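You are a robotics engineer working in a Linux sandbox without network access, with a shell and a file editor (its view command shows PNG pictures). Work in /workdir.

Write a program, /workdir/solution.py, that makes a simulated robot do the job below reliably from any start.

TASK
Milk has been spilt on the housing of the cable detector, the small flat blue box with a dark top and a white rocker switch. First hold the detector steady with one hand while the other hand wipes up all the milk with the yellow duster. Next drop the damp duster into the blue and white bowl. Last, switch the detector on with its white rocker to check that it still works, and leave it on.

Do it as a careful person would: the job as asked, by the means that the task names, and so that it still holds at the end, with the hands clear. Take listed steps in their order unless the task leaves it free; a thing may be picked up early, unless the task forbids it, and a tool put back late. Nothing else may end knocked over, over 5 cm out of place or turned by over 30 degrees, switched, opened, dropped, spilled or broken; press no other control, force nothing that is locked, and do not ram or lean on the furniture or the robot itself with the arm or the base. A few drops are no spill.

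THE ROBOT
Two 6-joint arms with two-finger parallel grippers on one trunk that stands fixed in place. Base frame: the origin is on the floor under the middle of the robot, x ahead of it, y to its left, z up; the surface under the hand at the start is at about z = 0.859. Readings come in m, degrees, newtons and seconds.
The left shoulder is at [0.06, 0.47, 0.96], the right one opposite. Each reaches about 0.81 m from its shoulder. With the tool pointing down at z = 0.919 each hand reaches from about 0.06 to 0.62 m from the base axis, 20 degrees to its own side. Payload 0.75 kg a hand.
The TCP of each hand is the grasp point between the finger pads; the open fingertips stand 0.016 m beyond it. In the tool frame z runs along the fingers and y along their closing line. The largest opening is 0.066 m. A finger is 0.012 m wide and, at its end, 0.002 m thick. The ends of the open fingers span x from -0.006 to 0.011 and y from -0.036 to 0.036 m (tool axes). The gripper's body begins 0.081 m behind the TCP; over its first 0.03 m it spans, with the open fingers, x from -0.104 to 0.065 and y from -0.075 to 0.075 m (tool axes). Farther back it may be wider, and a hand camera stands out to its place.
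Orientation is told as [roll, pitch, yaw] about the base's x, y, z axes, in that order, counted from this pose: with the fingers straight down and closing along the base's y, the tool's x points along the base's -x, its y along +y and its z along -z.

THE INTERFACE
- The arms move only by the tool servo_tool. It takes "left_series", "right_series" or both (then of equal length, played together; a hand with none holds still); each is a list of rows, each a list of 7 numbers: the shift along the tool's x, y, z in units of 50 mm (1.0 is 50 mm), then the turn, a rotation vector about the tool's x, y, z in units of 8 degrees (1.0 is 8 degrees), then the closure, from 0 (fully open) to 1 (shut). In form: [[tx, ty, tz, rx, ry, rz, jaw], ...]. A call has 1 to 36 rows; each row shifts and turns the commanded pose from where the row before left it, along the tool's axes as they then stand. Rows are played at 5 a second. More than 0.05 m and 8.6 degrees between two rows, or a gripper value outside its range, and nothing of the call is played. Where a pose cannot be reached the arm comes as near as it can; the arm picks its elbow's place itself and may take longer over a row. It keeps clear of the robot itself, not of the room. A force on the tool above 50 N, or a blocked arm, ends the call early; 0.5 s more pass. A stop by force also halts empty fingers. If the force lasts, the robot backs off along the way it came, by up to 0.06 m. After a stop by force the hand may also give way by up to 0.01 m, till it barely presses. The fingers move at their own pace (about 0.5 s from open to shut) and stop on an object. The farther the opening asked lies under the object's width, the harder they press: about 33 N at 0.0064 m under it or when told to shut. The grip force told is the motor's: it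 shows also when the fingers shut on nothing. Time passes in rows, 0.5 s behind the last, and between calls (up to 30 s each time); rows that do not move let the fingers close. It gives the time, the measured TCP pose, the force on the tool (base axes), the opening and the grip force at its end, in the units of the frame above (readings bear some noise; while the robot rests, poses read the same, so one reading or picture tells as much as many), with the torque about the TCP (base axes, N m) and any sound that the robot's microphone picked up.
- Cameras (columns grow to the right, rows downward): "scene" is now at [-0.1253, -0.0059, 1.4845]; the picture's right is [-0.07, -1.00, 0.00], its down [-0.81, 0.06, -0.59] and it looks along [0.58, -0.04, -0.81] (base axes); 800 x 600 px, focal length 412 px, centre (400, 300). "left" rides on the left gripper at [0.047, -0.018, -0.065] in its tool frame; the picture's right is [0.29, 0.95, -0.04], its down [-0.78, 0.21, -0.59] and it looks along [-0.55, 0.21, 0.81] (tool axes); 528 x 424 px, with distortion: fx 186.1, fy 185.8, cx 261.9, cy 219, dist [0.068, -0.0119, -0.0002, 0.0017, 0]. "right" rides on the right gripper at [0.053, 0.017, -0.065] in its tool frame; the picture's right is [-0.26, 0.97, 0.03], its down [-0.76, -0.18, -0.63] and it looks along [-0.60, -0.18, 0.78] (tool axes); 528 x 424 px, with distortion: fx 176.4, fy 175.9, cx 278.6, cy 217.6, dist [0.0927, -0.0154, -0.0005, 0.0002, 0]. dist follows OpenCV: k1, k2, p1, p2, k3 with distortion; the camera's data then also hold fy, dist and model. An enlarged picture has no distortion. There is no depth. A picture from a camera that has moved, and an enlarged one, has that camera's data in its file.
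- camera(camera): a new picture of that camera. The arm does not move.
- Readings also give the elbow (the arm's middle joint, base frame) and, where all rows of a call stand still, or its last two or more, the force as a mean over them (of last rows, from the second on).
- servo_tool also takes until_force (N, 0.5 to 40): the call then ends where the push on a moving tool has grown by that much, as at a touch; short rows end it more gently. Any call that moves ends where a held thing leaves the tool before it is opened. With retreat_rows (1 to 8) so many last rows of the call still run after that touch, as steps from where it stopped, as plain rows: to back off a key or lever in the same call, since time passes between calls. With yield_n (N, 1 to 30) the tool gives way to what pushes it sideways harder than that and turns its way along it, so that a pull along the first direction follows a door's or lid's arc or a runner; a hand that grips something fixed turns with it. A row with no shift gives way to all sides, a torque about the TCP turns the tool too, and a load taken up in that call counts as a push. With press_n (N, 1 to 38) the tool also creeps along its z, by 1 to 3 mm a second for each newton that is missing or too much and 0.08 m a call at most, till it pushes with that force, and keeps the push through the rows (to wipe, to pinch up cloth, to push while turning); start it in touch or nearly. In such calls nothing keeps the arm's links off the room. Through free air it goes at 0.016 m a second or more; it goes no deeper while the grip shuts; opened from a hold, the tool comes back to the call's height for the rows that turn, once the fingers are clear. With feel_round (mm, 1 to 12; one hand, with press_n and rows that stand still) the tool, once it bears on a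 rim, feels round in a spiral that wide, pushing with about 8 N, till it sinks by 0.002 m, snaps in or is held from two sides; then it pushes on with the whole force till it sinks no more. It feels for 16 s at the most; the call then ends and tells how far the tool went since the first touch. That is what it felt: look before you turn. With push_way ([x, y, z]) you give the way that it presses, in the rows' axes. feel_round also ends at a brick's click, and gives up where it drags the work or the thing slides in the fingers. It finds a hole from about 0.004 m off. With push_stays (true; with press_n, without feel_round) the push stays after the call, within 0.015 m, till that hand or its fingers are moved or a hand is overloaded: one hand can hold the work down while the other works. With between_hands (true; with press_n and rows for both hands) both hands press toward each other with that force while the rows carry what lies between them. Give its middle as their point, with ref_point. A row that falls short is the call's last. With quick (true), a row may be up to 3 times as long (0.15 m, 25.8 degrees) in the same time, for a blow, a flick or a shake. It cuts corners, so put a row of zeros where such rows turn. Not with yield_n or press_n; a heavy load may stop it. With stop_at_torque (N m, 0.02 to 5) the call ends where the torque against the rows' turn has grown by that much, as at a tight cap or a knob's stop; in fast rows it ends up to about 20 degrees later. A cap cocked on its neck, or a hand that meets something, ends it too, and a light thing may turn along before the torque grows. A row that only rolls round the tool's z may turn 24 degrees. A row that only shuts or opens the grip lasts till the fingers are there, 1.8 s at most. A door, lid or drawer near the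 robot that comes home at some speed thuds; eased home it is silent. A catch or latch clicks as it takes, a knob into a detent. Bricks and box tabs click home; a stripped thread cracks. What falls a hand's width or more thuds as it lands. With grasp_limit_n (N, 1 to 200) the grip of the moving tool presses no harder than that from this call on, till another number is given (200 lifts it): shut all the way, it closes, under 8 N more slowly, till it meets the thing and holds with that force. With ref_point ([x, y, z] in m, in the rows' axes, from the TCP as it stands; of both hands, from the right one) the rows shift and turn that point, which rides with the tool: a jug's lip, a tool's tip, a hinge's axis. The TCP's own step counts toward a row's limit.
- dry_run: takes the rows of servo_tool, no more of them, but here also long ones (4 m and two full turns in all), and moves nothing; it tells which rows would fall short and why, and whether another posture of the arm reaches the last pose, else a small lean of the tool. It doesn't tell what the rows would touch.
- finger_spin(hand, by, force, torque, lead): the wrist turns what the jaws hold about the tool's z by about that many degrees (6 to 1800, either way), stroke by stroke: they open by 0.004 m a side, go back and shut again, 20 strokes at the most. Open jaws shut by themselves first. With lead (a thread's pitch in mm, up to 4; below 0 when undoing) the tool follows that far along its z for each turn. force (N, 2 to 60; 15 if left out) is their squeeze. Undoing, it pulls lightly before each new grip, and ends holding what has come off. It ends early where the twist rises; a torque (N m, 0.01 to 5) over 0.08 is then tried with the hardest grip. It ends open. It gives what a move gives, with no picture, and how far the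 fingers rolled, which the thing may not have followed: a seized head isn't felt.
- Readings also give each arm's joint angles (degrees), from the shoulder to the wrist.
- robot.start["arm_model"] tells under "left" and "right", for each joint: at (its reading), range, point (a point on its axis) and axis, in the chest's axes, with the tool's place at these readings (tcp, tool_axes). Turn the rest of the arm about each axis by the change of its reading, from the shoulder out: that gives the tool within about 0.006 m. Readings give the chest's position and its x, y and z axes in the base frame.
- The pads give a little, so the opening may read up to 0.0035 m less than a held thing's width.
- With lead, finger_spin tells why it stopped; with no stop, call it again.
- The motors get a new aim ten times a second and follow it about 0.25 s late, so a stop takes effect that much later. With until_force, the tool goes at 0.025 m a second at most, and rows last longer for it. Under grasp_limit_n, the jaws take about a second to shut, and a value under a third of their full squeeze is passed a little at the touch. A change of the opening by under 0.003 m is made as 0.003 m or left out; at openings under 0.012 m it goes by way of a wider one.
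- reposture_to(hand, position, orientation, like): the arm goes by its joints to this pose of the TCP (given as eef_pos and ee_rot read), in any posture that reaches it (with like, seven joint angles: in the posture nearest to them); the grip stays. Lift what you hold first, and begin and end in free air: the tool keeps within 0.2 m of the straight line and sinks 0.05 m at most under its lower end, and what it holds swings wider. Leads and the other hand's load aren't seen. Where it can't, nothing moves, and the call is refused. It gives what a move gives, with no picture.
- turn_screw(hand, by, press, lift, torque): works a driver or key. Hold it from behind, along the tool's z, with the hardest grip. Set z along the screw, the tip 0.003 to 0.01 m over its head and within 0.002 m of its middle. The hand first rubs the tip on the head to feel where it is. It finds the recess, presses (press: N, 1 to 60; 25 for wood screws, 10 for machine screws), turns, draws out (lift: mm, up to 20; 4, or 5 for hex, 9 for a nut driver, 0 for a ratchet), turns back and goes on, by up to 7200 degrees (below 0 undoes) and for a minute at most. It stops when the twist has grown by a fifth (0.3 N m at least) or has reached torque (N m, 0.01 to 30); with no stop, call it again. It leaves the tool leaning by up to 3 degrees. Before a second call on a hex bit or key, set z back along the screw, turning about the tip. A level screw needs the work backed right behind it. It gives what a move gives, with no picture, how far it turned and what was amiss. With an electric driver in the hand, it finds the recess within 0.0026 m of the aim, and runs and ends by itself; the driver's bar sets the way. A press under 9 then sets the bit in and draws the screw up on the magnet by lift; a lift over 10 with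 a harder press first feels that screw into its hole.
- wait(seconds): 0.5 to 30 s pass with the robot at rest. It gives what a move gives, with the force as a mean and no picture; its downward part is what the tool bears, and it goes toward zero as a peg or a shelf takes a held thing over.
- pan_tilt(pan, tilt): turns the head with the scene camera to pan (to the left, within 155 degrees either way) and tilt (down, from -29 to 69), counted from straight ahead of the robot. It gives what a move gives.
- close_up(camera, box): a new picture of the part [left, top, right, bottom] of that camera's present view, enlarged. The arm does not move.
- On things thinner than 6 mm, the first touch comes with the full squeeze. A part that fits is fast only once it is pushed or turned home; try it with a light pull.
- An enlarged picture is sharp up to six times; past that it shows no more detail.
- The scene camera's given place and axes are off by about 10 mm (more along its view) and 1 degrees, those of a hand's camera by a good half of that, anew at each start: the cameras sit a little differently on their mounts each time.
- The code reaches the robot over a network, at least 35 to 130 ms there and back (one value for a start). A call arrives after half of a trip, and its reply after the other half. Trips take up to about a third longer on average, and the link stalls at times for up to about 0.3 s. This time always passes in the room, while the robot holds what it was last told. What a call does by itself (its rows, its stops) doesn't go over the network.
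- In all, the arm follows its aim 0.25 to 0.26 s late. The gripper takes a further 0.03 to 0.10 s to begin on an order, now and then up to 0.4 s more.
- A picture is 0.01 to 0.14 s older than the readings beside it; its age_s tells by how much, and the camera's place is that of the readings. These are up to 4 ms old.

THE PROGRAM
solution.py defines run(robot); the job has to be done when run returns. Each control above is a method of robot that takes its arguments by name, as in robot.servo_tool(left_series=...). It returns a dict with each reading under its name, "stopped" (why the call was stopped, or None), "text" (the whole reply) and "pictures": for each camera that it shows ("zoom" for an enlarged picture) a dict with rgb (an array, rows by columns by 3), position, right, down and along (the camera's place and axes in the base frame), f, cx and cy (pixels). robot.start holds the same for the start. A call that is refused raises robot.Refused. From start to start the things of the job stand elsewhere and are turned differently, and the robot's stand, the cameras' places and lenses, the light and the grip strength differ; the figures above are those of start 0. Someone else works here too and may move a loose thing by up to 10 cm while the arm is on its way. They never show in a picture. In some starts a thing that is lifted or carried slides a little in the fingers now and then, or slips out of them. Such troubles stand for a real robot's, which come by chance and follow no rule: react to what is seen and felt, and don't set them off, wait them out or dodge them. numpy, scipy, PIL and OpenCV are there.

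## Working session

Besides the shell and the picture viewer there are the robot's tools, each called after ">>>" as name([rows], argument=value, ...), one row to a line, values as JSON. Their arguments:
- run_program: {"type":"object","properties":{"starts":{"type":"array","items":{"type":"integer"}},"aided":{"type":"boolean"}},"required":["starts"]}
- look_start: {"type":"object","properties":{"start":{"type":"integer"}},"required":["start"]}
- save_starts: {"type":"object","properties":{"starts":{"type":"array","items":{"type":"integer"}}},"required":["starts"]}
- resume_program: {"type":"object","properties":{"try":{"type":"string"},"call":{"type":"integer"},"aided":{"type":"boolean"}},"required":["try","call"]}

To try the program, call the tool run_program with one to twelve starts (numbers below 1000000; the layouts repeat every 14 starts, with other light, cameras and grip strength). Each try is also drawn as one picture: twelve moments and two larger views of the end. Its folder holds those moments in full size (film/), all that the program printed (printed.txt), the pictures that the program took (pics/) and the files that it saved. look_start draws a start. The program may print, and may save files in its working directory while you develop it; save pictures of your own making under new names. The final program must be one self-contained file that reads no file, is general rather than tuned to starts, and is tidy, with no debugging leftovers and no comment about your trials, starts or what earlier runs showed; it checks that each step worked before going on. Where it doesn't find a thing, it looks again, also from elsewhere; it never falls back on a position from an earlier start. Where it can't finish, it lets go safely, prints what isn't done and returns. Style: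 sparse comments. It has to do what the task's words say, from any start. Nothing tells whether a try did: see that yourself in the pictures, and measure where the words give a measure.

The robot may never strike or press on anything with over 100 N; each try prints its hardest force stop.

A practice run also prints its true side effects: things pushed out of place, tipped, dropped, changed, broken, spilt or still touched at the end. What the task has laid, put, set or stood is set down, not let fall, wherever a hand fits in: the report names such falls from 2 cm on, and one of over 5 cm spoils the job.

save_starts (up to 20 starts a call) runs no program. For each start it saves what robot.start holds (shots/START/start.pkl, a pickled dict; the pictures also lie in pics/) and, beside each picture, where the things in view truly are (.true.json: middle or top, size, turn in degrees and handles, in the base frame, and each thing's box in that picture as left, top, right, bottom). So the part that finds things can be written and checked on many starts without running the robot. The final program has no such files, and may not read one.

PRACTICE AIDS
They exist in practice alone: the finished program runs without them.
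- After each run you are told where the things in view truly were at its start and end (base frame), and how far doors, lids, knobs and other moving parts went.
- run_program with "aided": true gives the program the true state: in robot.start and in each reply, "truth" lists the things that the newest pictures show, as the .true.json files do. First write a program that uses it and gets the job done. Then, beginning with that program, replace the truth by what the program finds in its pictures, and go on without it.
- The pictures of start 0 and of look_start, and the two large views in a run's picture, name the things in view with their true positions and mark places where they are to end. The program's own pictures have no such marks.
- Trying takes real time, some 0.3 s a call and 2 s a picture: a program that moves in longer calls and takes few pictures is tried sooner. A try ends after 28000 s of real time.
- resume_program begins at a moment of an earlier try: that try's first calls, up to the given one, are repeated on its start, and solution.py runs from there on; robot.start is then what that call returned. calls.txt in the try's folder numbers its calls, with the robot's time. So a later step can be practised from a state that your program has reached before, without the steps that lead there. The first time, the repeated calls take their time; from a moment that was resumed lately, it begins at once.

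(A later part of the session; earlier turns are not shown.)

```bash
cd /workdir && cat src/a_vision.py
```

```text
"""Wipe the milk off the cable detector, drop the duster into the bowl, switch the detector on.

Things are placed in the frame of the scene camera. Each hand ties itself to that frame
by looking at them with its own camera, and finds heights by pressing.
"""
import contextlib
import copy
import itertools
from dataclasses import dataclass, replace

import cv2
import numpy as np
from scipy import ndimage as ndi
from scipy.optimize import least_squares
from scipy.spatial import cKDTree
from scipy.spatial.transform import Rotation

UP = np.array([0.0, 0.0, 1.0])
FINGERS_DOWN = np.diag([-1.0, 1.0, -1.0])
TIP = 0.016
OPENING = 0.066

# Rough sizes, to know the things by
BENCH_Z = 0.859
PLATE_Z = BENCH_Z + 0.0305
RIM_Z = BENCH_Z + 0.067
PLATE_HALF = np.array([0.070, 0.029])
DUSTER_HALF = np.array([0.130, 0.035])
ROCKER_HALF = np.array([0.010, 0.008])


class Failed(Exception):
    """The job can't be finished."""


class Retry(Exception):
    """A step has to begin again after a new look."""


def heading(degrees):
    return np.array([np.cos(np.radians(degrees)), np.sin(np.radians(degrees)), 0.0])


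def azimuth(v):
    return np.degrees(np.arctan2(v[1], v[0]))


def turn(vector):
    return Rotation.from_rotvec(vector, degrees=True).as_matrix()


def turn_of(matrix):
    return Rotation.from_matrix(matrix).as_rotvec(degrees=True)


def at_height(point, z):
    return np.array([point[0], point[1], z])


def length(v):
    return np.linalg.norm(v, axis=-1)


def ramp(x, zero, one):
    return np.clip((x - zero) / (one - zero), 0, 1).astype(np.float32)


@dataclass
class Patch:
    """A level rectangle."""
    centre: np.ndarray
    yaw: float
    half: np.ndarray

    @property
    def axes(self):
        return np.array([heading(self.yaw), heading(self.yaw + 90)])

    def point(self, uv):
        return self.centre + np.asarray(uv) @ self.axes

    def local(self, points):
        return (points - self.centre) @ self.axes.T

    def distance(self, points):
        out = np.abs(self.local(points)) - self.half
        return length(np.maximum(out, 0)) + np.minimum(out.max(-1), 0)

    def grown(self, margin):
        return replace(self, half=self.half + margin)

    def corners(self):
        return self.point(np.array([[1, 1], [1, -1], [-1, -1], [-1, 1]]) * self.half)

    def grid(self, step):
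        u, v = (np.arange(-n, n + 1) * step for n in np.round(self.half / step))
        return self.point(np.dstack(np.meshgrid(u, v, indexing="ij")))


def square(centre, half):
    return Patch(centre, 0.0, np.array([half, half]))


WORK_AREA = Patch(np.array([0.53, 0.0, BENCH_Z]), 0.0, np.array([0.42, 0.48]))
CLOSE_AREA = Patch(np.array([0.53, 0.0, BENCH_Z + 0.02]), 0.0, np.array([0.40, 0.32]))


class View:
    """A picture and the place it was taken from."""

    def __init__(self, picture):
        self.rgb = np.asarray(picture["rgb"])
        self.position = np.array(picture["position"], float)
        u, _, vt = np.linalg.svd([picture["right"], picture["down"], picture["along"]])
        self.axes = u @ vt
        self.focal = np.array([picture["f"], picture.get("fy") or picture["f"]])
        self.middle = np.array([picture["cx"], picture["cy"]])
        self.dist = np.zeros(5) if picture.get("dist") is None else picture["dist"]

    def moved(self, pivot, shift, rotation):
        view = copy.copy(self)
        view.position = pivot + rotation @ (self.position - pivot) + shift
        view.axes = self.axes @ rotation.T
        return view

    def blank(self, corners):
        """Blacks out a convex body."""
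        self.rgb = self.rgb.copy()
        outline = cv2.convexHull(self.project(corners).astype(np.int32))
        cv2.fillConvexPoly(self.rgb, outline, (0, 0, 0))
        cv2.polylines(self.rgb, [outline], True, (0, 0, 0), 24)

    def hides(self, balls, points):
        """Whether any of these balls covers a point."""
        rays = points - self.position
        rays = rays[..., None, :] / length(rays)[..., None, None]
        return (length(np.cross(rays, balls[:, :3] - self.position)) < balls[:, 3] + 0.012).any(-1)

    def project(self, points):
        c = (points - self.position) @ self.axes.T
        depth = np.maximum(c[..., 2], 0.42 * length(c))
        x, y = c[..., 0] / depth, c[..., 1] / depth
        k1, k2, p1, p2, k3 = self.dist
        r = x * x + y * y
        gain = 1 + r * (k1 + r * (k2 + r * k3))
        bent = [x * gain + 2 * p1 * x * y + p2 * (r + 2 * x * x),
                y * gain + 2 * p2 * x * y + p1 * (r + 2 * y * y)]
        return np.stack(bent, -1) * self.focal + self.middle

    def colours(self, grid, blur=0.8):
        """Log colours at a grid of points; black where the picture ends."""
        uv = (self.project(grid) - 0.5).astype(np.float32)
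        uv[(grid - self.position) @ self.axes[2] < 0.45 * length(grid - self.position)] = -9
        smooth = cv2.GaussianBlur(self.rgb.astype(np.float32), (0, 0), blur)
        return np.log(cv2.remap(smooth, uv[..., 0], uv[..., 1], cv2.INTER_LINEAR) + 4)

    def onto(self, points, z):
        """Slides points along their lines of sight to a height."""
        ray = points - self.position
        return self.position + ray * (z - self.position[2]) / ray[..., 2:]

    def box(self, patch):
        size = np.array(self.rgb.shape[1::-1])
        uv = np.clip(self.project(patch.corners()), 0, size)
        half = size * np.clip((np.ptp(uv, axis=0) / size).max(), 1 / 6, 1) / 2
        middle = np.clip((uv.min(0) + uv.max(0)) / 2, half, size - half)
        return [int(round(v)) for v in (*(middle - half), *(middle + half))]


def is_seen(colours):
    return colours.max(-1) > 2


def blueness(colours):
    return colours[..., 2] - colours[..., 0]


def yellowness(colours):
    return 0.2 * colours[..., 0] + 0.8 * colours[..., 1] - colours[..., 2]


def bench_colour(colours):
    flat = colours.reshape(-1, 3)
    warm = flat[(blueness(flat) < -0.12) & (flat.max(1) > 4.0)]
    return np.median(warm if len(warm) > 50 else flat, axis=0)


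def mean_over(image, mask):
    return cv2.filter2D(image, -1, (mask / mask.sum()).astype(np.float32),
                        borderType=cv2.BORDER_CONSTANT)


def largest(mask):
    labels, count = ndi.label(mask)
    return labels == 1 + np.argmax(np.bincount(labels.ravel())[1:]) if count else mask


def best_match(grid, options, score_map):
    """The score, place and option at which a score map is highest."""
    best = (-np.inf, None, None)
    for option in options:
        score = score_map(option)
        cell = np.unravel_index(score.argmax(), score.shape)
        if score[cell] > best[0]:
            best = (score[cell], grid[cell], option)
    return best


def stencil(half, yaw, step):
    """Distances from a turned rectangle, on a grid around it."""
    shape = Patch(np.zeros(3), yaw, half)
    return shape.distance(square(shape.centre, length(half) + 0.025).grid(step))


def spot_plate(view, area):
    """Roughly finds the detector's top: a dark rectangle in a blue border."""
    step = 0.002
    grid = replace(area, centre=at_height(area.centre, PLATE_Z)).grid(step)
    colours = view.colours(grid)
    light = colours.max(2) - bench_colour(colours).max()
    dark = ramp(light, -0.15, -0.4) * ramp(np.abs(blueness(colours)), 0.42, 0.25)
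    dark *= is_seen(colours)
    blue = ramp(blueness(colours), 0.15, 0.4)

    def score_map(yaw):
        d = stencil(PLATE_HALF, yaw, step)
        border = (d > 0.002) & (d < 0.012)
        return (mean_over(dark, (d < -0.002) & (d > -0.011)) - mean_over(dark, border)
                + np.minimum(mean_over(blue, border), 0.25))

    score, centre, yaw = best_match(grid, range(0, 180, 5), score_map)
    log("spot_plate", score)  #dev
    return Patch(centre, float(yaw), PLATE_HALF) if score > 0.8 else None


def spot_flat_duster(view, area):
    step = 0.004
    grid = replace(area, centre=at_height(area.centre, BENCH_Z + 0.003)).grid(step)
    colours = view.colours(grid)
    excess = yellowness(colours) - yellowness(bench_colour(colours))
    yellow = 0.7 * ramp(excess, 0.03, 0.16) + 0.3 * ramp(excess, 0.1, 0.5)

    def score_map(yaw):
        d = stencil(DUSTER_HALF, yaw, step)
        return mean_over(yellow, d < 0) - mean_over(yellow, (d > 0.004) & (d < 0.022))

    score, centre, yaw = best_match(grid, range(0, 180, 2), score_map)
    log("spot_duster", score)  #dev
    return Patch(centre, float(yaw), DUSTER_HALF) if score > 0.55 else None


class Cloth:
    """Tells the duster by the colour that it had when it lay flat."""

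    def __init__(self, view, duster):
        self.colour = np.median(view.colours(duster.grown(-0.008).grid(0.004)), axis=(0, 1))
        around = duster.grown(0.1).grid(0.004)
        wood = bench_colour(view.colours(around)[duster.distance(around) > 0.01])
        self.level = 0.45 * yellowness(self.colour) + 0.55 * yellowness(wood)
        self.grid = WORK_AREA.grid(0.002) + UP * 0.01
        self.others = ndi.binary_dilation(self.mask(view, self.grid), iterations=3)
        self.others &= duster.distance(self.grid) > 0.03

    def mask(self, view, grid):
        colours = view.colours(grid, 1.5)
        change = colours - self.colour
        like = ((yellowness(colours) > self.level) & (change.max(2) > -1.3)
                & (np.abs(change[..., 0] - change[..., 1] - 0.03) < 0.15))
        return ndi.binary_opening(ndi.binary_closing(like, iterations=2), iterations=4)

    def find(self, view):
        """The duster however it lies: a patch centred on a place well inside it."""
        blob = largest(ndi.binary_opening(self.mask(view, self.grid) & ~self.others, iterations=4))
        if blob.sum() < 350:
            return None
        points, depth = self.grid[blob], 0.002 * ndi.distance_transform_edt(blob)[blob]
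        spread, ways = np.linalg.eigh(np.cov(points[:, :2].T))
        inner = np.argmax(np.minimum(depth, 0.022) - 0.3 * length(points - points.mean(0)))
        return Patch(points[inner], azimuth(ways[:, 1]), np.sqrt(3 * spread[::-1]))


def edge_points(view, patch, dark, reach):
    """Points on the outline of a dark patch, each with the axis and sign of its side."""
    step = reach / 40
    across = np.arange(-56, 57) * step
    kernel = np.r_[np.full(16, -1 / 16), 0, np.full(14, 1 / 14), np.zeros(2)]
    points, sides = [], []
    for axis, sign in itertools.product((0, 1), (1, -1)):
        along = np.linspace(-1, 1, 36 if axis else 16) * (patch.half[1 - axis] - 0.005)
        u, v = np.meshgrid(sign * (patch.half[axis] + across), along)
        grid = patch.point(np.dstack([v, u] if axis else [u, v]))
        colours = view.colours(grid)
        outside = np.maximum(ramp((colours - dark).max(2), 0.1, 0.5),
                             ramp(blueness(colours - dark), 0.2, 0.6))
        rise = ndi.correlate1d(outside, kernel, axis=1, mode="nearest")
        seen = (rise.max(1) > 0.4) & is_seen(colours).all(1)
        points.append(grid[np.arange(len(along)), rise.argmax(1)][seen])
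        sides += [(axis, sign)] * seen.sum()
    return np.vstack(points), *np.array(sides, int).reshape(-1, 2).T


def fit_plate(view, guess):
    """Fits place, turn and size of the plate to its outline; None if it doesn't fit."""
    dark = np.percentile(view.colours(guess.grown(-0.005).grid(0.002)), 40, axis=(0, 1))

    def varied(x):
        return Patch(guess.centre + [x[0], x[1], 0], guess.yaw + 1000 * x[2], guess.half + x[3:])

    def errors(x):
        plate = varied(x)
        return sign * plate.local(points)[np.arange(len(axis)), axis] - plate.half[axis]

    x = np.zeros(5)
    for reach in (0.012, 0.0075):
        points, axis, sign = edge_points(view, varied(x), dark, reach)
        for scale in (5, 1):
            x = least_squares(lambda x: np.r_[errors(x) / 0.0005, x[3:] / 0.003], x,
                              loss="cauchy", f_scale=scale, x_scale=0.001).x
    ends, sides = np.bincount(axis[np.abs(errors(x)) < 0.0013], minlength=2)
    fits = ends >= 8 and sides >= 34 and np.abs(x[3:] / guess.half).max() < 0.15
    return varied(x) if fits else None


def find_rocker(view, plate):
    """The plate, turned so that its first axis points at the rocker, and the rocker."""
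    step = 0.0005
    grid = plate.grown(-0.003).grid(step)
    light = view.colours(grid, 1.2).mean(2)
    white = ramp(light - np.percentile(light, 40), 0.3, 0.6)
    d = stencil(ROCKER_HALF, 0, step)
    score = mean_over(white, ramp(d, 0.004, -0.002)) - mean_over(white, (d > 0.005) & (d < 0.009))
    score *= np.abs(plate.local(grid)[..., 0]) > 0.45 * plate.half[0]
    if score.max() < 0.45:
        return None
    centre = view.onto(grid[score > score.max() - 0.02].mean(0), PLATE_Z + 0.0065)
    yaw = plate.yaw + 180 * (plate.local(centre)[0] < 0)
    return replace(plate, yaw=yaw), Patch(centre, yaw, ROCKER_HALF)


def read_plate(view, plate, rocker):
    """Where along the plate there is milk, one value a square millimetre, and if the lamp is lit."""
    grid = plate.grown(-0.002).grid(0.001)
    colours = view.colours(grid, 1.2)
    colours -= np.percentile(colours, 40, axis=(0, 1))
    free = np.all([rocker.distance(view.onto(grid, PLATE_Z + up)) > 0.003
                   for up in (0, 0.005, 0.009)], axis=0)
    white = free & (colours.min(2) > 0.35)
    green = ndi.gaussian_filter(colours[..., 1] - colours[..., ::2].max(2), 2.5)
    lamp = white & (green > 0.05)
    log("read_plate green", float(green[white].max()) if white.any() else 0., "milk", int((white & ~ndi.binary_dilation(lamp, iterations=8)).sum()), "max", float(colours.min(2)[free].max()))  #dev
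    return plate.local(grid[white & ~ndi.binary_dilation(lamp, iterations=8)])[:, 0], lamp.any()


def find_bowl(view, area):
    """The middle of the rim and its radius: a white disc with blue under its near side."""
    step = 0.002
    grid = replace(area, centre=at_height(area.centre, RIM_Z)).grid(step)
    colours = view.colours(grid)
    bench = bench_colour(colours)
    blue = ramp(blueness(colours), 0.15, 0.45)
    white = ramp(colours.min(2) - bench.min(), 0, 0.25)
    white *= ramp(blueness(colours) - blueness(bench), 0.03, 0.15) * (1 - blue)
    offsets = square(np.zeros(3), 0.11).grid(step)

    def score_map(radius):
        d = length(offsets) - radius
        ring = (d > 0) & (d < 0.012)
        return (0.5 * mean_over(white, d < 0) + 0.5 * mean_over(white, (d < 0) & (d > -0.012))
                - mean_over(white, ring) + mean_over(blue, ring & (offsets[..., 0] < -radius / 2)))

    score, centre, radius = best_match(grid, np.arange(0.058, 0.096, 0.002), score_map)
    log("find_bowl", score)  #dev
    return square(centre, radius) if score > 1.0 else None


def finger_corner(brightest, near, way):
    """The pixel where a dark fingertip ends, or None if its background is dark too."""
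    origin = np.round(near).astype(int) - 55
    if origin.min() < 0:
        return None
    window = brightest[origin[1]:origin[1] + 111, origin[0]:origin[0] + 111]
    window = cv2.GaussianBlur(window.astype(np.float32), (0, 0), 0.8)
    low, high = np.percentile(window, [3, 70])
    finger = largest(ndi.binary_opening(window < low + 0.4 * (high - low)))
    if high < low + 25 or not finger.any():
        return None
    pixels = np.argwhere(finger)[:, ::-1]
    corner = pixels[pixels @ way > (pixels @ way).max() - 1].mean(0)
    wedge = [(length(pixels - corner) < r).sum() / (np.pi * r * r) for r in (7, 14)]
    if np.abs(corner - 55).max() > 44 or min(wedge) < 0.18 or max(wedge) > 0.45:
        return None
    return corner + origin + 0.5 + way




def bowl_points(bowl):
    return np.array([bowl.centre + heading(angle) * (bowl.half[0] - drop / 3) - UP * drop
                     for angle in range(0, 360, 6) for drop in (0, 0.02, 0.04)])


def find_clutter(view, plate, bowl):
    """Points that other things may fill: those that stand on the bench and hide it."""
    floor = WORK_AREA.grown(0.1).grid(0.01)
    wood = bench_colour(view.colours(floor))
    top = largest(ndi.binary_opening(is_warm(view.colours(floor), wood), iterations=2))
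    outline = cv2.convexHull(np.argwhere(top)[:, ::-1].astype(np.int32))
    standing = cv2.fillConvexPoly(np.zeros(top.shape, np.uint8), outline, 1) > 0
    points = []
    for height in np.arange(0, 0.125, 0.01):
        grid = floor + UP * height
        standing &= ~is_warm(view.colours(grid), wood)
        for share in (0, 0.5, 1):
            standing &= plate.distance(view.onto(grid, BENCH_Z + share * 0.03)) > 0.015
            through = view.onto(grid, BENCH_Z + share * (RIM_Z - BENCH_Z)) - bowl.centre
            standing &= length(through[..., :2]) > bowl.half[0] + 0.01
        points.append(grid[standing])
    return np.vstack(points)
```

```bash
cd /workdir && cat src/b_register.py; grep -n "is_warm" -r src | head; cat dev/load.py; ls runs dev
```

```text
def is_warm(colours, bench):
    """True on bare wood, shaded or not, and on the duster."""
    return (blueness(colours) < 0.45 * blueness(bench)) & (colours.max(-1) > bench.max() - 0.75)


def texture(colours, mask):
    weight = mask.astype(np.float32)[..., None].repeat(3, 2)
    fine, broad = (cv2.GaussianBlur(colours * weight, (0, 0), sigma)
                   / (cv2.GaussianBlur(weight, (0, 0), sigma) + 1e-4) for sigma in (1, 5))
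    return (fine - broad) * weight


def correlations(grid, pair, masks, reach):
    """Yields points of a grid, each with the likeness of two pictures there at every offset."""
    half = 9
    wide = half + reach
    masks = [ndi.binary_erosion(mask, iterations=2) for mask in masks]
    fixed, loose = map(texture, pair, masks)
    good = ndi.uniform_filter((masks[0] & masks[1]).astype(float), 2 * half + 1) > 0.7
    for i, j in itertools.product(*(range(wide, n - wide, 7) for n in good.shape)):
        if good[i, j]:
            yield grid[i, j], cv2.matchTemplate(
                fixed[i - wide:i + wide + 1, j - wide:j + wide + 1],
                loose[i - half:i + half + 1, j - half:j + half + 1], cv2.TM_CCOEFF_NORMED)


def surface_correlations(view, scene, area, plate, duster, step, reach):
    """Correlations on the bench and on the detector's top, each at its own height."""
    floor, top = (patch.grown(0.01 + step * reach).grid(step) for patch in (area, plate))
    pair = scene.colours(floor), view.colours(floor)
    bare = duster.distance(floor) > 0.005
    # The duster's sheen depends on the viewpoint, so it only serves the wide searches.
    masks = [is_warm(c, bench_colour(c[bare])) & (bare | (reach > 5)) for c in pair]
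    yield from correlations(floor, pair, masks, reach)
    pair = scene.colours(top), view.colours(top)
    masks = [is_seen(c) & (plate.distance(top) < 0.001) for c in pair]
    yield from correlations(top, pair, masks, reach)


def peak_of(score):
    """The offset at which a correlation peaks, and a matrix that weighs errors in it."""
    u, v = np.unravel_index(score.argmax(), score.shape)
    if score[u, v] > 0.55 and min(u, v) > 0 and max(u, v) < len(score) - 1:
        peak = score[u - 1:u + 2, v - 1:v + 2].astype(float)
        slope = np.array([peak[2, 1] - peak[0, 1], peak[1, 2] - peak[1, 0]]) / 2
        skew = (peak[0, 2] + peak[2, 0] - peak[0, 0] - peak[2, 2]) / 4
        sharpness, ways = np.linalg.eigh([[peak[:, 1] @ [-1, 2, -1], skew],
                                          [skew, peak[1] @ [-1, 2, -1]]])
        if sharpness[0] > 0:
            offset = np.clip(ways @ (slope @ ways / sharpness), -1, 1) + [u, v] - len(score) // 2
            return offset, (ways * np.sqrt(sharpness / (1.05 - peak[1, 1]))).T
    return np.zeros(2), np.zeros((2, 2))


def vote(scores, flow):
    """The mix of flow fields that collects the most correlation, by a narrowing random search."""
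    random = np.random.default_rng(0)
    reach, each = scores.shape[1] // 2, np.arange(len(scores))[:, None]
    cell = 1 / np.sqrt((flow ** 2).sum(1).mean(0) + 9)
    pool = random.normal(size=(15000, 6))
    for size in (7, 5, 5, 3, 3, 1, 1):
        table = ndi.maximum_filter(np.maximum(scores, 0) ** 3, (1, size, size))
        cells = np.clip(np.rint(flow @ pool.T).astype(int) + reach, 0, 2 * reach)
        votes = table[each, cells[:, 0], cells[:, 1]].mean(0) - 0.005 * (pool ** 2).sum(1)
        best = pool[np.argsort(-votes)[:100]]
        pool = np.repeat(best, 25, 0) + 0.3 * size * cell * random.normal(size=(2500, 6))
    return best[0]


def register(view, scene, area, plate, duster):
    """A hand's view, placed so that it agrees with the scene picture; None if it doesn't."""
    slack = np.array([0.02, 0.02, 0.01, 3, 3, 4.5])
    for step, reach in ((0.002, 28), (0.002, 7), (0.002, 5), (0.0015, 4), (0.0015, 3), (0.001, 3)):
        found = list(surface_correlations(view, scene, area, plate, duster, step, reach))
        register.last = (0, len(found))  #dev
        if len(found) < 12:
            return None
        points, scores = map(np.array, zip(*found))
        rays = (points - view.position) @ view.axes.T

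        def varied(x):
            return view.moved(points.mean(0), x[:3] * slack[:3], turn(x[3:] * slack[3:]))

        def flow(x):
            tried = varied(x)
            hits = tried.onto(tried.position + rays @ tried.axes, points[:, 2:])
            return (hits - points)[:, :2] / step

        if reach > 20:
            view = varied(vote(scores, np.dstack([10 * flow(0.1 * x) for x in np.eye(6)])))
            continue
        offsets, weights = map(np.array, zip(*map(peak_of, scores)))

        def errors(x):
            return np.einsum("nij,nj->ni", weights, flow(x) - offsets)

        x = np.zeros(6)
        for scale in np.geomspace(0.4 * reach, 0.45, 8):
            trust = (1 + (length(errors(x))[:, None] / scale) ** 2) ** -0.5
            x = least_squares(lambda x: np.r_[(trust * errors(x)).ravel(), x], x).x
        agreeing = length(errors(x))[weights.any((1, 2))] < 0.7
        view = varied(x)
    register.last = (int(agreeing.sum()), len(agreeing))  #dev
    return view if agreeing.sum() > max(100, 0.5 * len(agreeing)) else None
src/a_vision.py:406:    top = largest(ndi.binary_opening(is_warm(view.colours(floor), wood), iterations=2))
src/a_vision.py:412:        standing &= ~is_warm(view.colours(grid), wood)
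src/b_register.py:3:def is_warm(colours, bench):
src/b_register.py:35:    masks = [is_warm(c, bench_colour(c[bare])) & (bare | (reach > 5)) for c in pair]
import sys,glob,pickle,json,time
sys.path.insert(0,'dev')
from lib0 import thing,pose,rot_of
_src=''.join(open(f).read() for f in sorted(glob.glob('src/[a-y]_*.py')))
open('dev/_all.py','w').write(_src)
from _all import *
np.set_printoptions(precision=1,suppress=True,linewidth=200)
dev:
_all.py
a_vision_old.py
build.sh
c1.py
c2.py
c3.py
c4.py
c5.py
c6.py
e1.py
e2.py
e3.py
e4.py
last.sh
lib0.py
load.py
m0.png
m12.png
m6.png
mo.py
mont.py
reg0.pkl
reg5.pkl
reg7.pkl
regall.pkl
t1.py
t2.py
t3.py
t4.py
t5.py
t6.py
t7.py
v.png
v2.png
viz.py

runs:
002_start0
003_start0
004_start0
005_start0
005_start5
005_start7
006_start0
006_start14
006_start28
007_start14
008_start0
008_start14
012_start0
012_start5
012_start7
```

>>> run_program(starts=[0,7,2,3])

```text
start 0: the program ran to its end; ended at 188 s after 110 calls; force stops 0; side effects: none; picture: runs/013_start0/film.png
truly, at the start (base frame, m): yellow duster middle [0.359, -0.152, 0.86], its own corners [[0.333, -0.283, 0.86], [0.333, -0.282, 0.862], [0.318, -0.027, 0.862], [0.316, -0.025, 0.86]], 53% lying open; cable detector middle [0.364, 0.094, 0.874], turned 135.0 degrees; cereal bowl middle [0.566, 0.158, 0.891], turned 162.0 degrees; cable detector switch middle [0.396, 0.061, 0.893], turned to -12.0 degrees (shut -12.0, open 12.0); vice jaw middle [0.58, -0.282, 0.959], slid to 0.0 (shut 0.0, open 0.064); moisture meter middle [0.304, 0.455, 0.872], turned -98.0 degrees
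truly, at the end (base frame, m): yellow duster middle [0.56, 0.158, 0.895], its own corners [[0.556, 0.158, 0.868], [0.557, 0.165, 0.867], [0.561, 0.139, 0.868], [0.559, 0.142, 0.867]], 17% lying open; cable detector middle [0.364, 0.094, 0.874], turned 134.0 degrees; cereal bowl middle [0.566, 0.158, 0.891], turned 162.0 degrees; cable detector switch middle [0.396, 0.062, 0.893], turned to 12.0 degrees (shut -12.0, open 12.0); moisture meter middle [0.304, 0.455, 0.872], turned -98.0 degrees; moisture meter switch middle [0.31, 0.501, 0.889], turned to -12.0 degrees (shut -12.0, open 12.0); pipe press middle [0.341, 0.701, 1.016], turned -172.0 degrees; vice jaw middle [0.58, -0.282, 0.959], slid to 0.0 (shut 0.0, open 0.064); painted skirting length middle [0.554, 0.49, 0.87], turned -90.0 degrees; pipe press battery middle [0.349, 0.7, 0.885], turned -172.0 degrees; vice handle middle [0.614, -0.36, 0.903], turned to 0.0 degrees (shut 0.0, open 2880.0)
truly, parts that move: cable detector switch turns from -12 (shut) to 12 (open) degrees: -12 at the start, -12 to 12 on the way, 12 at the end; vice jaw slides from 0 (shut) to 64 (open) mm: 0 at the start, 0 to 0 on the way, 0 at the end; moisture meter switch turns from -12 (shut) to 12 (open) degrees: -12 at the start, -12 to -12 on the way, -12 at the end; vice handle turns from 0 (shut) to 2880 (open) degrees: 0 at the start, 0 to 0 on the way, 0 at the end; digital level switch turns from -12 (shut) to 12 (open) degrees: -12 at the start, -12 to -12 on the way, -12 at the end
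Done: the milk is wiped up, the duster is in the bowl and the detector is on.

start 7: the program ran to its end; ended at 123 s after 74 calls; force stops 0; side effects: none; picture: runs/013_start7/film.png
truly, at the start (base frame, m): yellow duster middle [0.297, -0.148, 0.867], its own corners [[0.257, -0.276, 0.867], [0.258, -0.275, 0.869], [0.27, -0.02, 0.869], [0.268, -0.018, 0.867]], 53% lying open; cable detector middle [0.315, 0.082, 0.881], turned -92.0 degrees; cereal bowl middle [0.483, 0.126, 0.9], turned 168.0 degrees; cable detector switch middle [0.317, 0.127, 0.9], turned to -12.0 degrees (shut -12.0, open 12.0); vice jaw middle [0.503, -0.3, 0.966], slid to 0.0 (shut 0.0, open 0.064); moisture meter middle [0.311, 0.461, 0.879], turned -53.0 degrees; moisture meter switch middle [0.283, 0.498, 0.896], turned to -12.0 degrees (shut -12.0, open 12.0); oak block middle [0.653, 0.021, 0.908], turned 42.0 degrees; vice handle middle [0.529, -0.382, 0.91], turned to 0.0 degrees (shut 0.0, open 2880.0)
truly, at the end (base frame, m): yellow duster middle [0.506, 0.134, 0.89], its own corners [[0.489, 0.156, 0.875], [0.467, 0.128, 0.877], [0.475, 0.153, 0.875], [0.477, 0.153, 0.876]], 16% lying open; cable detector middle [0.315, 0.083, 0.881], turned -92.0 degrees; cereal bowl middle [0.483, 0.126, 0.9], turned 168.0 degrees; cable detector switch middle [0.317, 0.128, 0.9], turned to 12.0 degrees (shut -12.0, open 12.0); moisture meter switch middle [0.283, 0.498, 0.896], turned to -12.0 degrees (shut -12.0, open 12.0); moisture meter middle [0.311, 0.461, 0.879], turned -53.0 degrees; vice jaw middle [0.503, -0.3, 0.966], slid to 0.0 (shut 0.0, open 0.064); vice handle middle [0.529, -0.382, 0.91], turned to 0.0 degrees (shut 0.0, open 2880.0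); pipe press trigger middle [0.344, 0.699, 1.02], slid to -0.0 (shut 0.0, open 0.008); press jaw middle [0.283, 0.724, 1.066], slid to -0.0 (shut 0.0, open 0.018); pipe press middle [0.369, 0.703, 1.023], turned -178.0 degrees; painted skirting length middle [0.558, 0.456, 0.877], turned -100.0 degrees; pipe press battery middle [0.376, 0.7, 0.892], turned -178.0 degrees
truly, parts that move: cable detector switch turns from -12 (shut) to 12 (open) degrees: -12 at the start, -12 to 12 on the way, 12 at the end; vice jaw slides from 0 (shut) to 64 (open) mm: 0 at the start, 0 to 0 on the way, 0 at the end; moisture meter switch turns from -12 (shut) to 12 (open) degrees: -12 at the start, -12 to -12 on the way, -12 at the end; vice handle turns from 0 (shut) to 2880 (open) degrees: 0 at the start, 0 to 0 on the way, 0 at the end; pipe press trigger slides from 0 (shut) to 8 (open) mm: -0 at the start, -0 to -0 on the way, -0 at the end; press jaw slides from 0 (shut) to 18 (open) mm: -0 at the start, -0 to -0 on the way, -0 at the end
Done: the milk is wiped up, the duster is in the bowl and the detector is on.

start 2: the program ran to its end; ended at 177 s after 100 calls; force stops 0; side effects: none; picture: runs/013_start2/film.png
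truly, at the start (base frame, m): yellow duster middle [0.306, -0.14, 0.87], its own corners [[0.273, -0.27, 0.87], [0.273, -0.269, 0.871], [0.273, -0.014, 0.871], [0.271, -0.012, 0.87]], 53% lying open; cable detector middle [0.304, 0.102, 0.884], turned 66.0 degrees; cereal bowl middle [0.461, 0.121, 0.9], turned 99.0 degrees; cable detector switch middle [0.285, 0.061, 0.903], turned to -12.0 degrees (shut -12.0, open 12.0); vice jaw middle [0.519, -0.283, 0.969], slid to 0.0 (shut 0.0, open 0.064); moisture meter middle [0.276, 0.48, 0.882], turned -89.0 degrees; moisture meter switch middle [0.275, 0.527, 0.899], turned to -12.0 degrees (shut -12.0, open 12.0); oak block middle [0.666, 0.092, 0.911], turned -55.0 degrees
truly, at the end (base frame, m): yellow duster middle [0.484, 0.054, 0.893], its own corners [[0.452, 0.031, 0.883], [0.454, 0.027, 0.88], [0.453, 0.06, 0.878], [0.452, 0.062, 0.877]], 18% lying open; cable detector middle [0.298, 0.103, 0.884], turned 66.0 degrees; cereal bowl middle [0.47, 0.05, 0.9], turned 99.0 degrees; cable detector switch middle [0.28, 0.062, 0.903], turned to 12.0 degrees (shut -12.0, open 12.0); moisture meter middle [0.276, 0.48, 0.882], turned -89.0 degrees; moisture meter switch middle [0.275, 0.527, 0.899], turned to -12.0 degrees (shut -12.0, open 12.0); vice jaw middle [0.519, -0.283, 0.969], slid to 0.0 (shut 0.0, open 0.064); pipe press trigger middle [0.314, 0.708, 1.023], slid to -0.0 (shut 0.0, open 0.008); press jaw middle [0.252, 0.73, 1.069], slid to -0.0 (shut 0.0, open 0.018); pipe press middle [0.339, 0.713, 1.026], turned -175.0 degrees; vice handle middle [0.549, -0.363, 0.913], turned to 0.0 degrees (shut 0.0, open 2880.0); pipe press battery middle [0.346, 0.711, 0.895], turned -175.0 degrees; painted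 skirting length middle [0.556, 0.501, 0.88], turned -92.0 degrees
truly, parts that move: cable detector switch turns from -12 (shut) to 12 (open) degrees: -12 at the start, -12 to 12 on the way, 12 at the end; vice jaw slides from 0 (shut) to 64 (open) mm: 0 at the start, 0 to 0 on the way, 0 at the end; moisture meter switch turns from -12 (shut) to 12 (open) degrees: -12 at the start, -12 to -12 on the way, -12 at the end; vice handle turns from 0 (shut) to 2880 (open) degrees: 0 at the start, 0 to 0 on the way, 0 at the end; pipe press trigger slides from 0 (shut) to 8 (open) mm: -0 at the start, -0 to -0 on the way, -0 at the end; press jaw slides from 0 (shut) to 18 (open) mm: -0 at the start, -0 to -0 on the way, -0 at the end
Done: the milk is wiped up, the duster is in the bowl and the detector is on.

start 3: the program ran to its end; ended at 143 s after 83 calls; force stops 0; side effects: none; picture: runs/013_start3/film.png
truly, at the start (base frame, m): yellow duster middle [0.371, -0.173, 0.869], its own corners [[0.347, -0.305, 0.868], [0.347, -0.304, 0.87], [0.33, -0.05, 0.87], [0.328, -0.047, 0.869]], 53% lying open; cable detector middle [0.374, 0.045, 0.882], turned -38.0 degrees; cereal bowl middle [0.68, 0.182, 0.904], turned 80.0 degrees; cable detector switch middle [0.338, 0.073, 0.901], turned to -12.0 degrees (shut -12.0, open 12.0); moisture meter middle [0.315, 0.456, 0.88], turned -92.0 degrees; moisture meter switch middle [0.317, 0.502, 0.897], turned to -12.0 degrees (shut -12.0, open 12.0); vice jaw middle [0.594, -0.301, 0.967], slid to 0.0 (shut 0.0, open 0.064)
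truly, at the end (base frame, m): yellow duster middle [0.693, 0.198, 0.898], its own corners [[0.686, 0.2, 0.877], [0.691, 0.19, 0.877], [0.671, 0.172, 0.877], [0.671, 0.178, 0.877]], 15% lying open; cable detector middle [0.371, 0.05, 0.882], turned -38.0 degrees; cereal bowl middle [0.68, 0.182, 0.904], turned 80.0 degrees; cable detector switch middle [0.335, 0.077, 0.901], turned to 12.0 degrees (shut -12.0, open 12.0); moisture meter middle [0.315, 0.456, 0.88], turned -92.0 degrees; moisture meter switch middle [0.317, 0.502, 0.897], turned to -12.0 degrees (shut -12.0, open 12.0); pipe press middle [0.345, 0.68, 1.025], turned -171.0 degrees; pipe press battery middle [0.353, 0.678, 0.893], turned -171.0 degrees; vice jaw middle [0.594, -0.301, 0.967], slid to 0.0 (shut 0.0, open 0.064); painted skirting length middle [0.585, 0.508, 0.878], turned -87.0 degrees; vice handle middle [0.629, -0.379, 0.911], turned to 0.0 degrees (shut 0.0, open 2880.0)
truly, parts that move: cable detector switch turns from -12 (shut) to 12 (open) degrees: -12 at the start, -12 to 12 on the way, 12 at the end; moisture meter switch turns from -12 (shut) to 12 (open) degrees: -12 at the start, -12 to -12 on the way, -12 at the end; vice jaw slides from 0 (shut) to 64 (open) mm: 0 at the start, 0 to 0 on the way, 0 at the end; vice handle turns from 0 (shut) to 2880 (open) degrees: 0 at the start, 0 to 0 on the way, 0 at the end; digital level switch turns from -12 (shut) to 12 (open) degrees: -12 at the start, -12 to -12 on the way, -12 at the end
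Done: the milk is wiped up, the duster is in the bowl and the detector is on.
```

```bash
cd /workdir && ls runs; grep -v "^  \. " runs/013_start0/log.txt | cut -c1-260
```

```text
002_start0
003_start0
004_start0
005_start0
005_start5
005_start7
006_start0
006_start14
006_start28
007_start14
008_start0
008_start14
012_start0
012_start5
012_start7
013_start0
013_start2
013_start3
013_start7
spot_plate 1.065
read_plate green -0.004 milk 1296 max 1.073
find_bowl 1.599
spot_duster 0.897
survey {'detector': True, 'bowl': True, 'duster': True} P([371.3  92.9 889.5] yaw 314.7 half [69.6 29. ]) P([ 366. -156.  862.] yaw 94.0 half [130.  35.]) P([576. 158. 926.] yaw 0.0 half [80. 80.])
learn left surprise [11.3 -4.4  1.  -0.6  1.1 -2.7] (874, 964) chi2 1.635
   joints [ 0.  -0.1 -0.1 -1.1  0.3  2.2] mount [-9.5  1.4  1.2] 2 scene [7.  3.4 0.9] [0.  0.1 0.1]
plan cost 3.653 <l tip [332. 132. 890.] lean 30 to -45 br -45 | d 0.345 q 11 24 -18> [<r tip [ 335.   44. 1000.] lean 50 to 101 br 147 | d 0.493 q 50 51 -110> <r tip [ 396.  104. 1000.] lean 50 to 101 br 147 | d 0.573 q 44 61 -98>] gap [0.051 0.062 0.020 0.029
learn left surprise [-1.1 -1.5 -2.   0.2 -0.4 -0.2] (634, 723) chi2 0.534
   joints [ 0.2 -0.2  0.  -0.8  0.4  2.7] mount [-9.4  1.4  1.2] 2 scene [ 5.9  1.3 -0.3] [ 0.2 -0.2  0.1]
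confirm detector 0.683 0.011
learn right surprise [-0.8 -1.7 -2.9  0.7 -1.1 -0.1] (614, 700) chi2 0.624
   joints [-0.1 -0.3  0.  -0.4 -0.6 -0.3] mount [-7.6 -0.5  1.9] 2 scene [ 2.5 -2.5 -1. ] [0.1 0.5 0. ]
pinch 0.211 <r tip [ 366. -156.  862.] lean 0 to 0 br 4 | d 0.454 q -0 63 42> [0. 0. 0.]
learn right surprise [-0.1  0.8  0.6 -0.   0.2 -0.2] (378, 457) chi2 0.197
   joints [-0.1 -0.3  0.  -0.3 -0.6 -0.2] mount [-7.5 -0.4  1.8] 2 scene [ 2.8 -2.2 -0.9] [0.1 0.5 0. ]
confirm duster 0.717 0.009
spot_plate 1.061
read_plate green -0.008 milk 129 max 1.327
find_bowl 1.605
survey {'detector': True, 'bowl': True, 'duster': True} P([369.7  94.6 889.5] yaw 314.4 half [69.6 28.9]) P([ 366. -156.  862.] yaw 94.0 half [130.  35.]) P([576. 158. 926.] yaw 0.0 half [80. 80.])
spot_plate 1.062
read_plate green -0.008 milk 128 max 1.328
find_bowl 1.604
survey {'detector': True, 'bowl': True, 'duster': True} P([369.7  94.6 889.5] yaw 314.4 half [69.6 28.9]) P([ 366. -156.  862.] yaw 94.0 half [130.  35.]) P([576. 158. 926.] yaw 0.0 half [80. 80.])
learn left surprise [ 0.2 -0.3  0.8 -0.   0.1  0. ] (853, 948) chi2 0.125
   joints [ 0.6 -0.3  0.  -0.8  0.6  2.8] mount [-9.4  1.5  1.1] 2 scene [ 3.  -2.5 -0.8] [0.2 0.5 0.1]
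plan cost 4.129 <l tip [331. 134. 890.] lean 30 to -31 br 149 | d 0.349 q 27 30 132> [<r tip [ 327.   53. 1000.] lean 50 to 101 br 147 | d 0.502 q 49 51 -107> <r tip [ 387.  112. 1000.] lean 50 to 101 br 147 | d 0.581 q 42 62 -95>] gap [0.048 0.046 0.038 0.025
learn left surprise [ 3.5 -1.8  2.3  0.1 -0.3  0.2] (492, 535) chi2 0.536
   joints [ 0.6 -0.2 -0.3 -0.7  0.8  2.8] mount [-8.2  1.2 -0.3] 2 scene [ 4.1 -3.1 -1.8] [-0.3  0.3 -0.2]
confirm detector 0.509 0.009
spot_plate 1.085
read_plate green 0.000 milk 0 max 0.114
find_bowl 1.605
survey {'detector': True, 'bowl': True, 'duster': True} P([368.4  96.8 889.5] yaw 314.4 half [69.6 28.9]) P([ 366. -156.  862.] yaw 94.0 half [130.  35.]) P([576. 158. 926.] yaw 0.0 half [80. 80.])
handover cost 3.510 <r tip [ 362.  -96. 1049.] lean 30 to 88 br 88 | d 0.486 q 23 67 -51> <l tip [ 362.  -92. 1002.] lean 60 to -92 br -92 | d 0.504 q -63 40 80>
drop cost 0.600 <l tip [576. 158. 931.] lean 30 to -31 br -31 | d 0.515 q -0 46 0>
confirm bowl 0.547 0.015
cloth at bowl 3328 0
cloth at bowl 2924 0
spot_plate 1.079
read_plate green 0.000 milk 0 max 0.090
find_bowl 1.246
spot_duster 0.519
survey {'detector': True, 'bowl': True, 'duster': True} P([368.5  96.8 889.5] yaw 314.3 half [69.6 28.9]) P([622. 144. 869.] yaw 138.1 half [53.7 27.8]) P([576. 158. 926.] yaw 0.0 half [80. 80.])
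touch cost 0.023 <l tip [392.  71. 896.] lean 0 to 0 br -46 | d 0.536 q -0 79 -5>
learn left surprise [-0.2  0.6 -0.8 -0.2 -0.  -0.1] (830, 906) chi2 0.210
   joints [ 0.6 -0.1 -0.3 -0.7  0.8  2.8] mount [-8.2  1.2 -0.3] 2 scene [ 3.8 -2.8 -1.8] [-0.4  0.2 -0.2]
confirm detector 0.756 0.056
spot_plate 1.067
read_plate green 0.131 milk 0 max 1.410
find_bowl 1.246
spot_duster 0.519
survey {'detector': True, 'bowl': True, 'duster': True} P([371.4  93.4 889.5] yaw 314.4 half [69.5 28.9]) P([600. 156. 869.] yaw 137.6 half [55.1 27.2]) P([576. 158. 926.] yaw 0.0 half [80. 80.])
```

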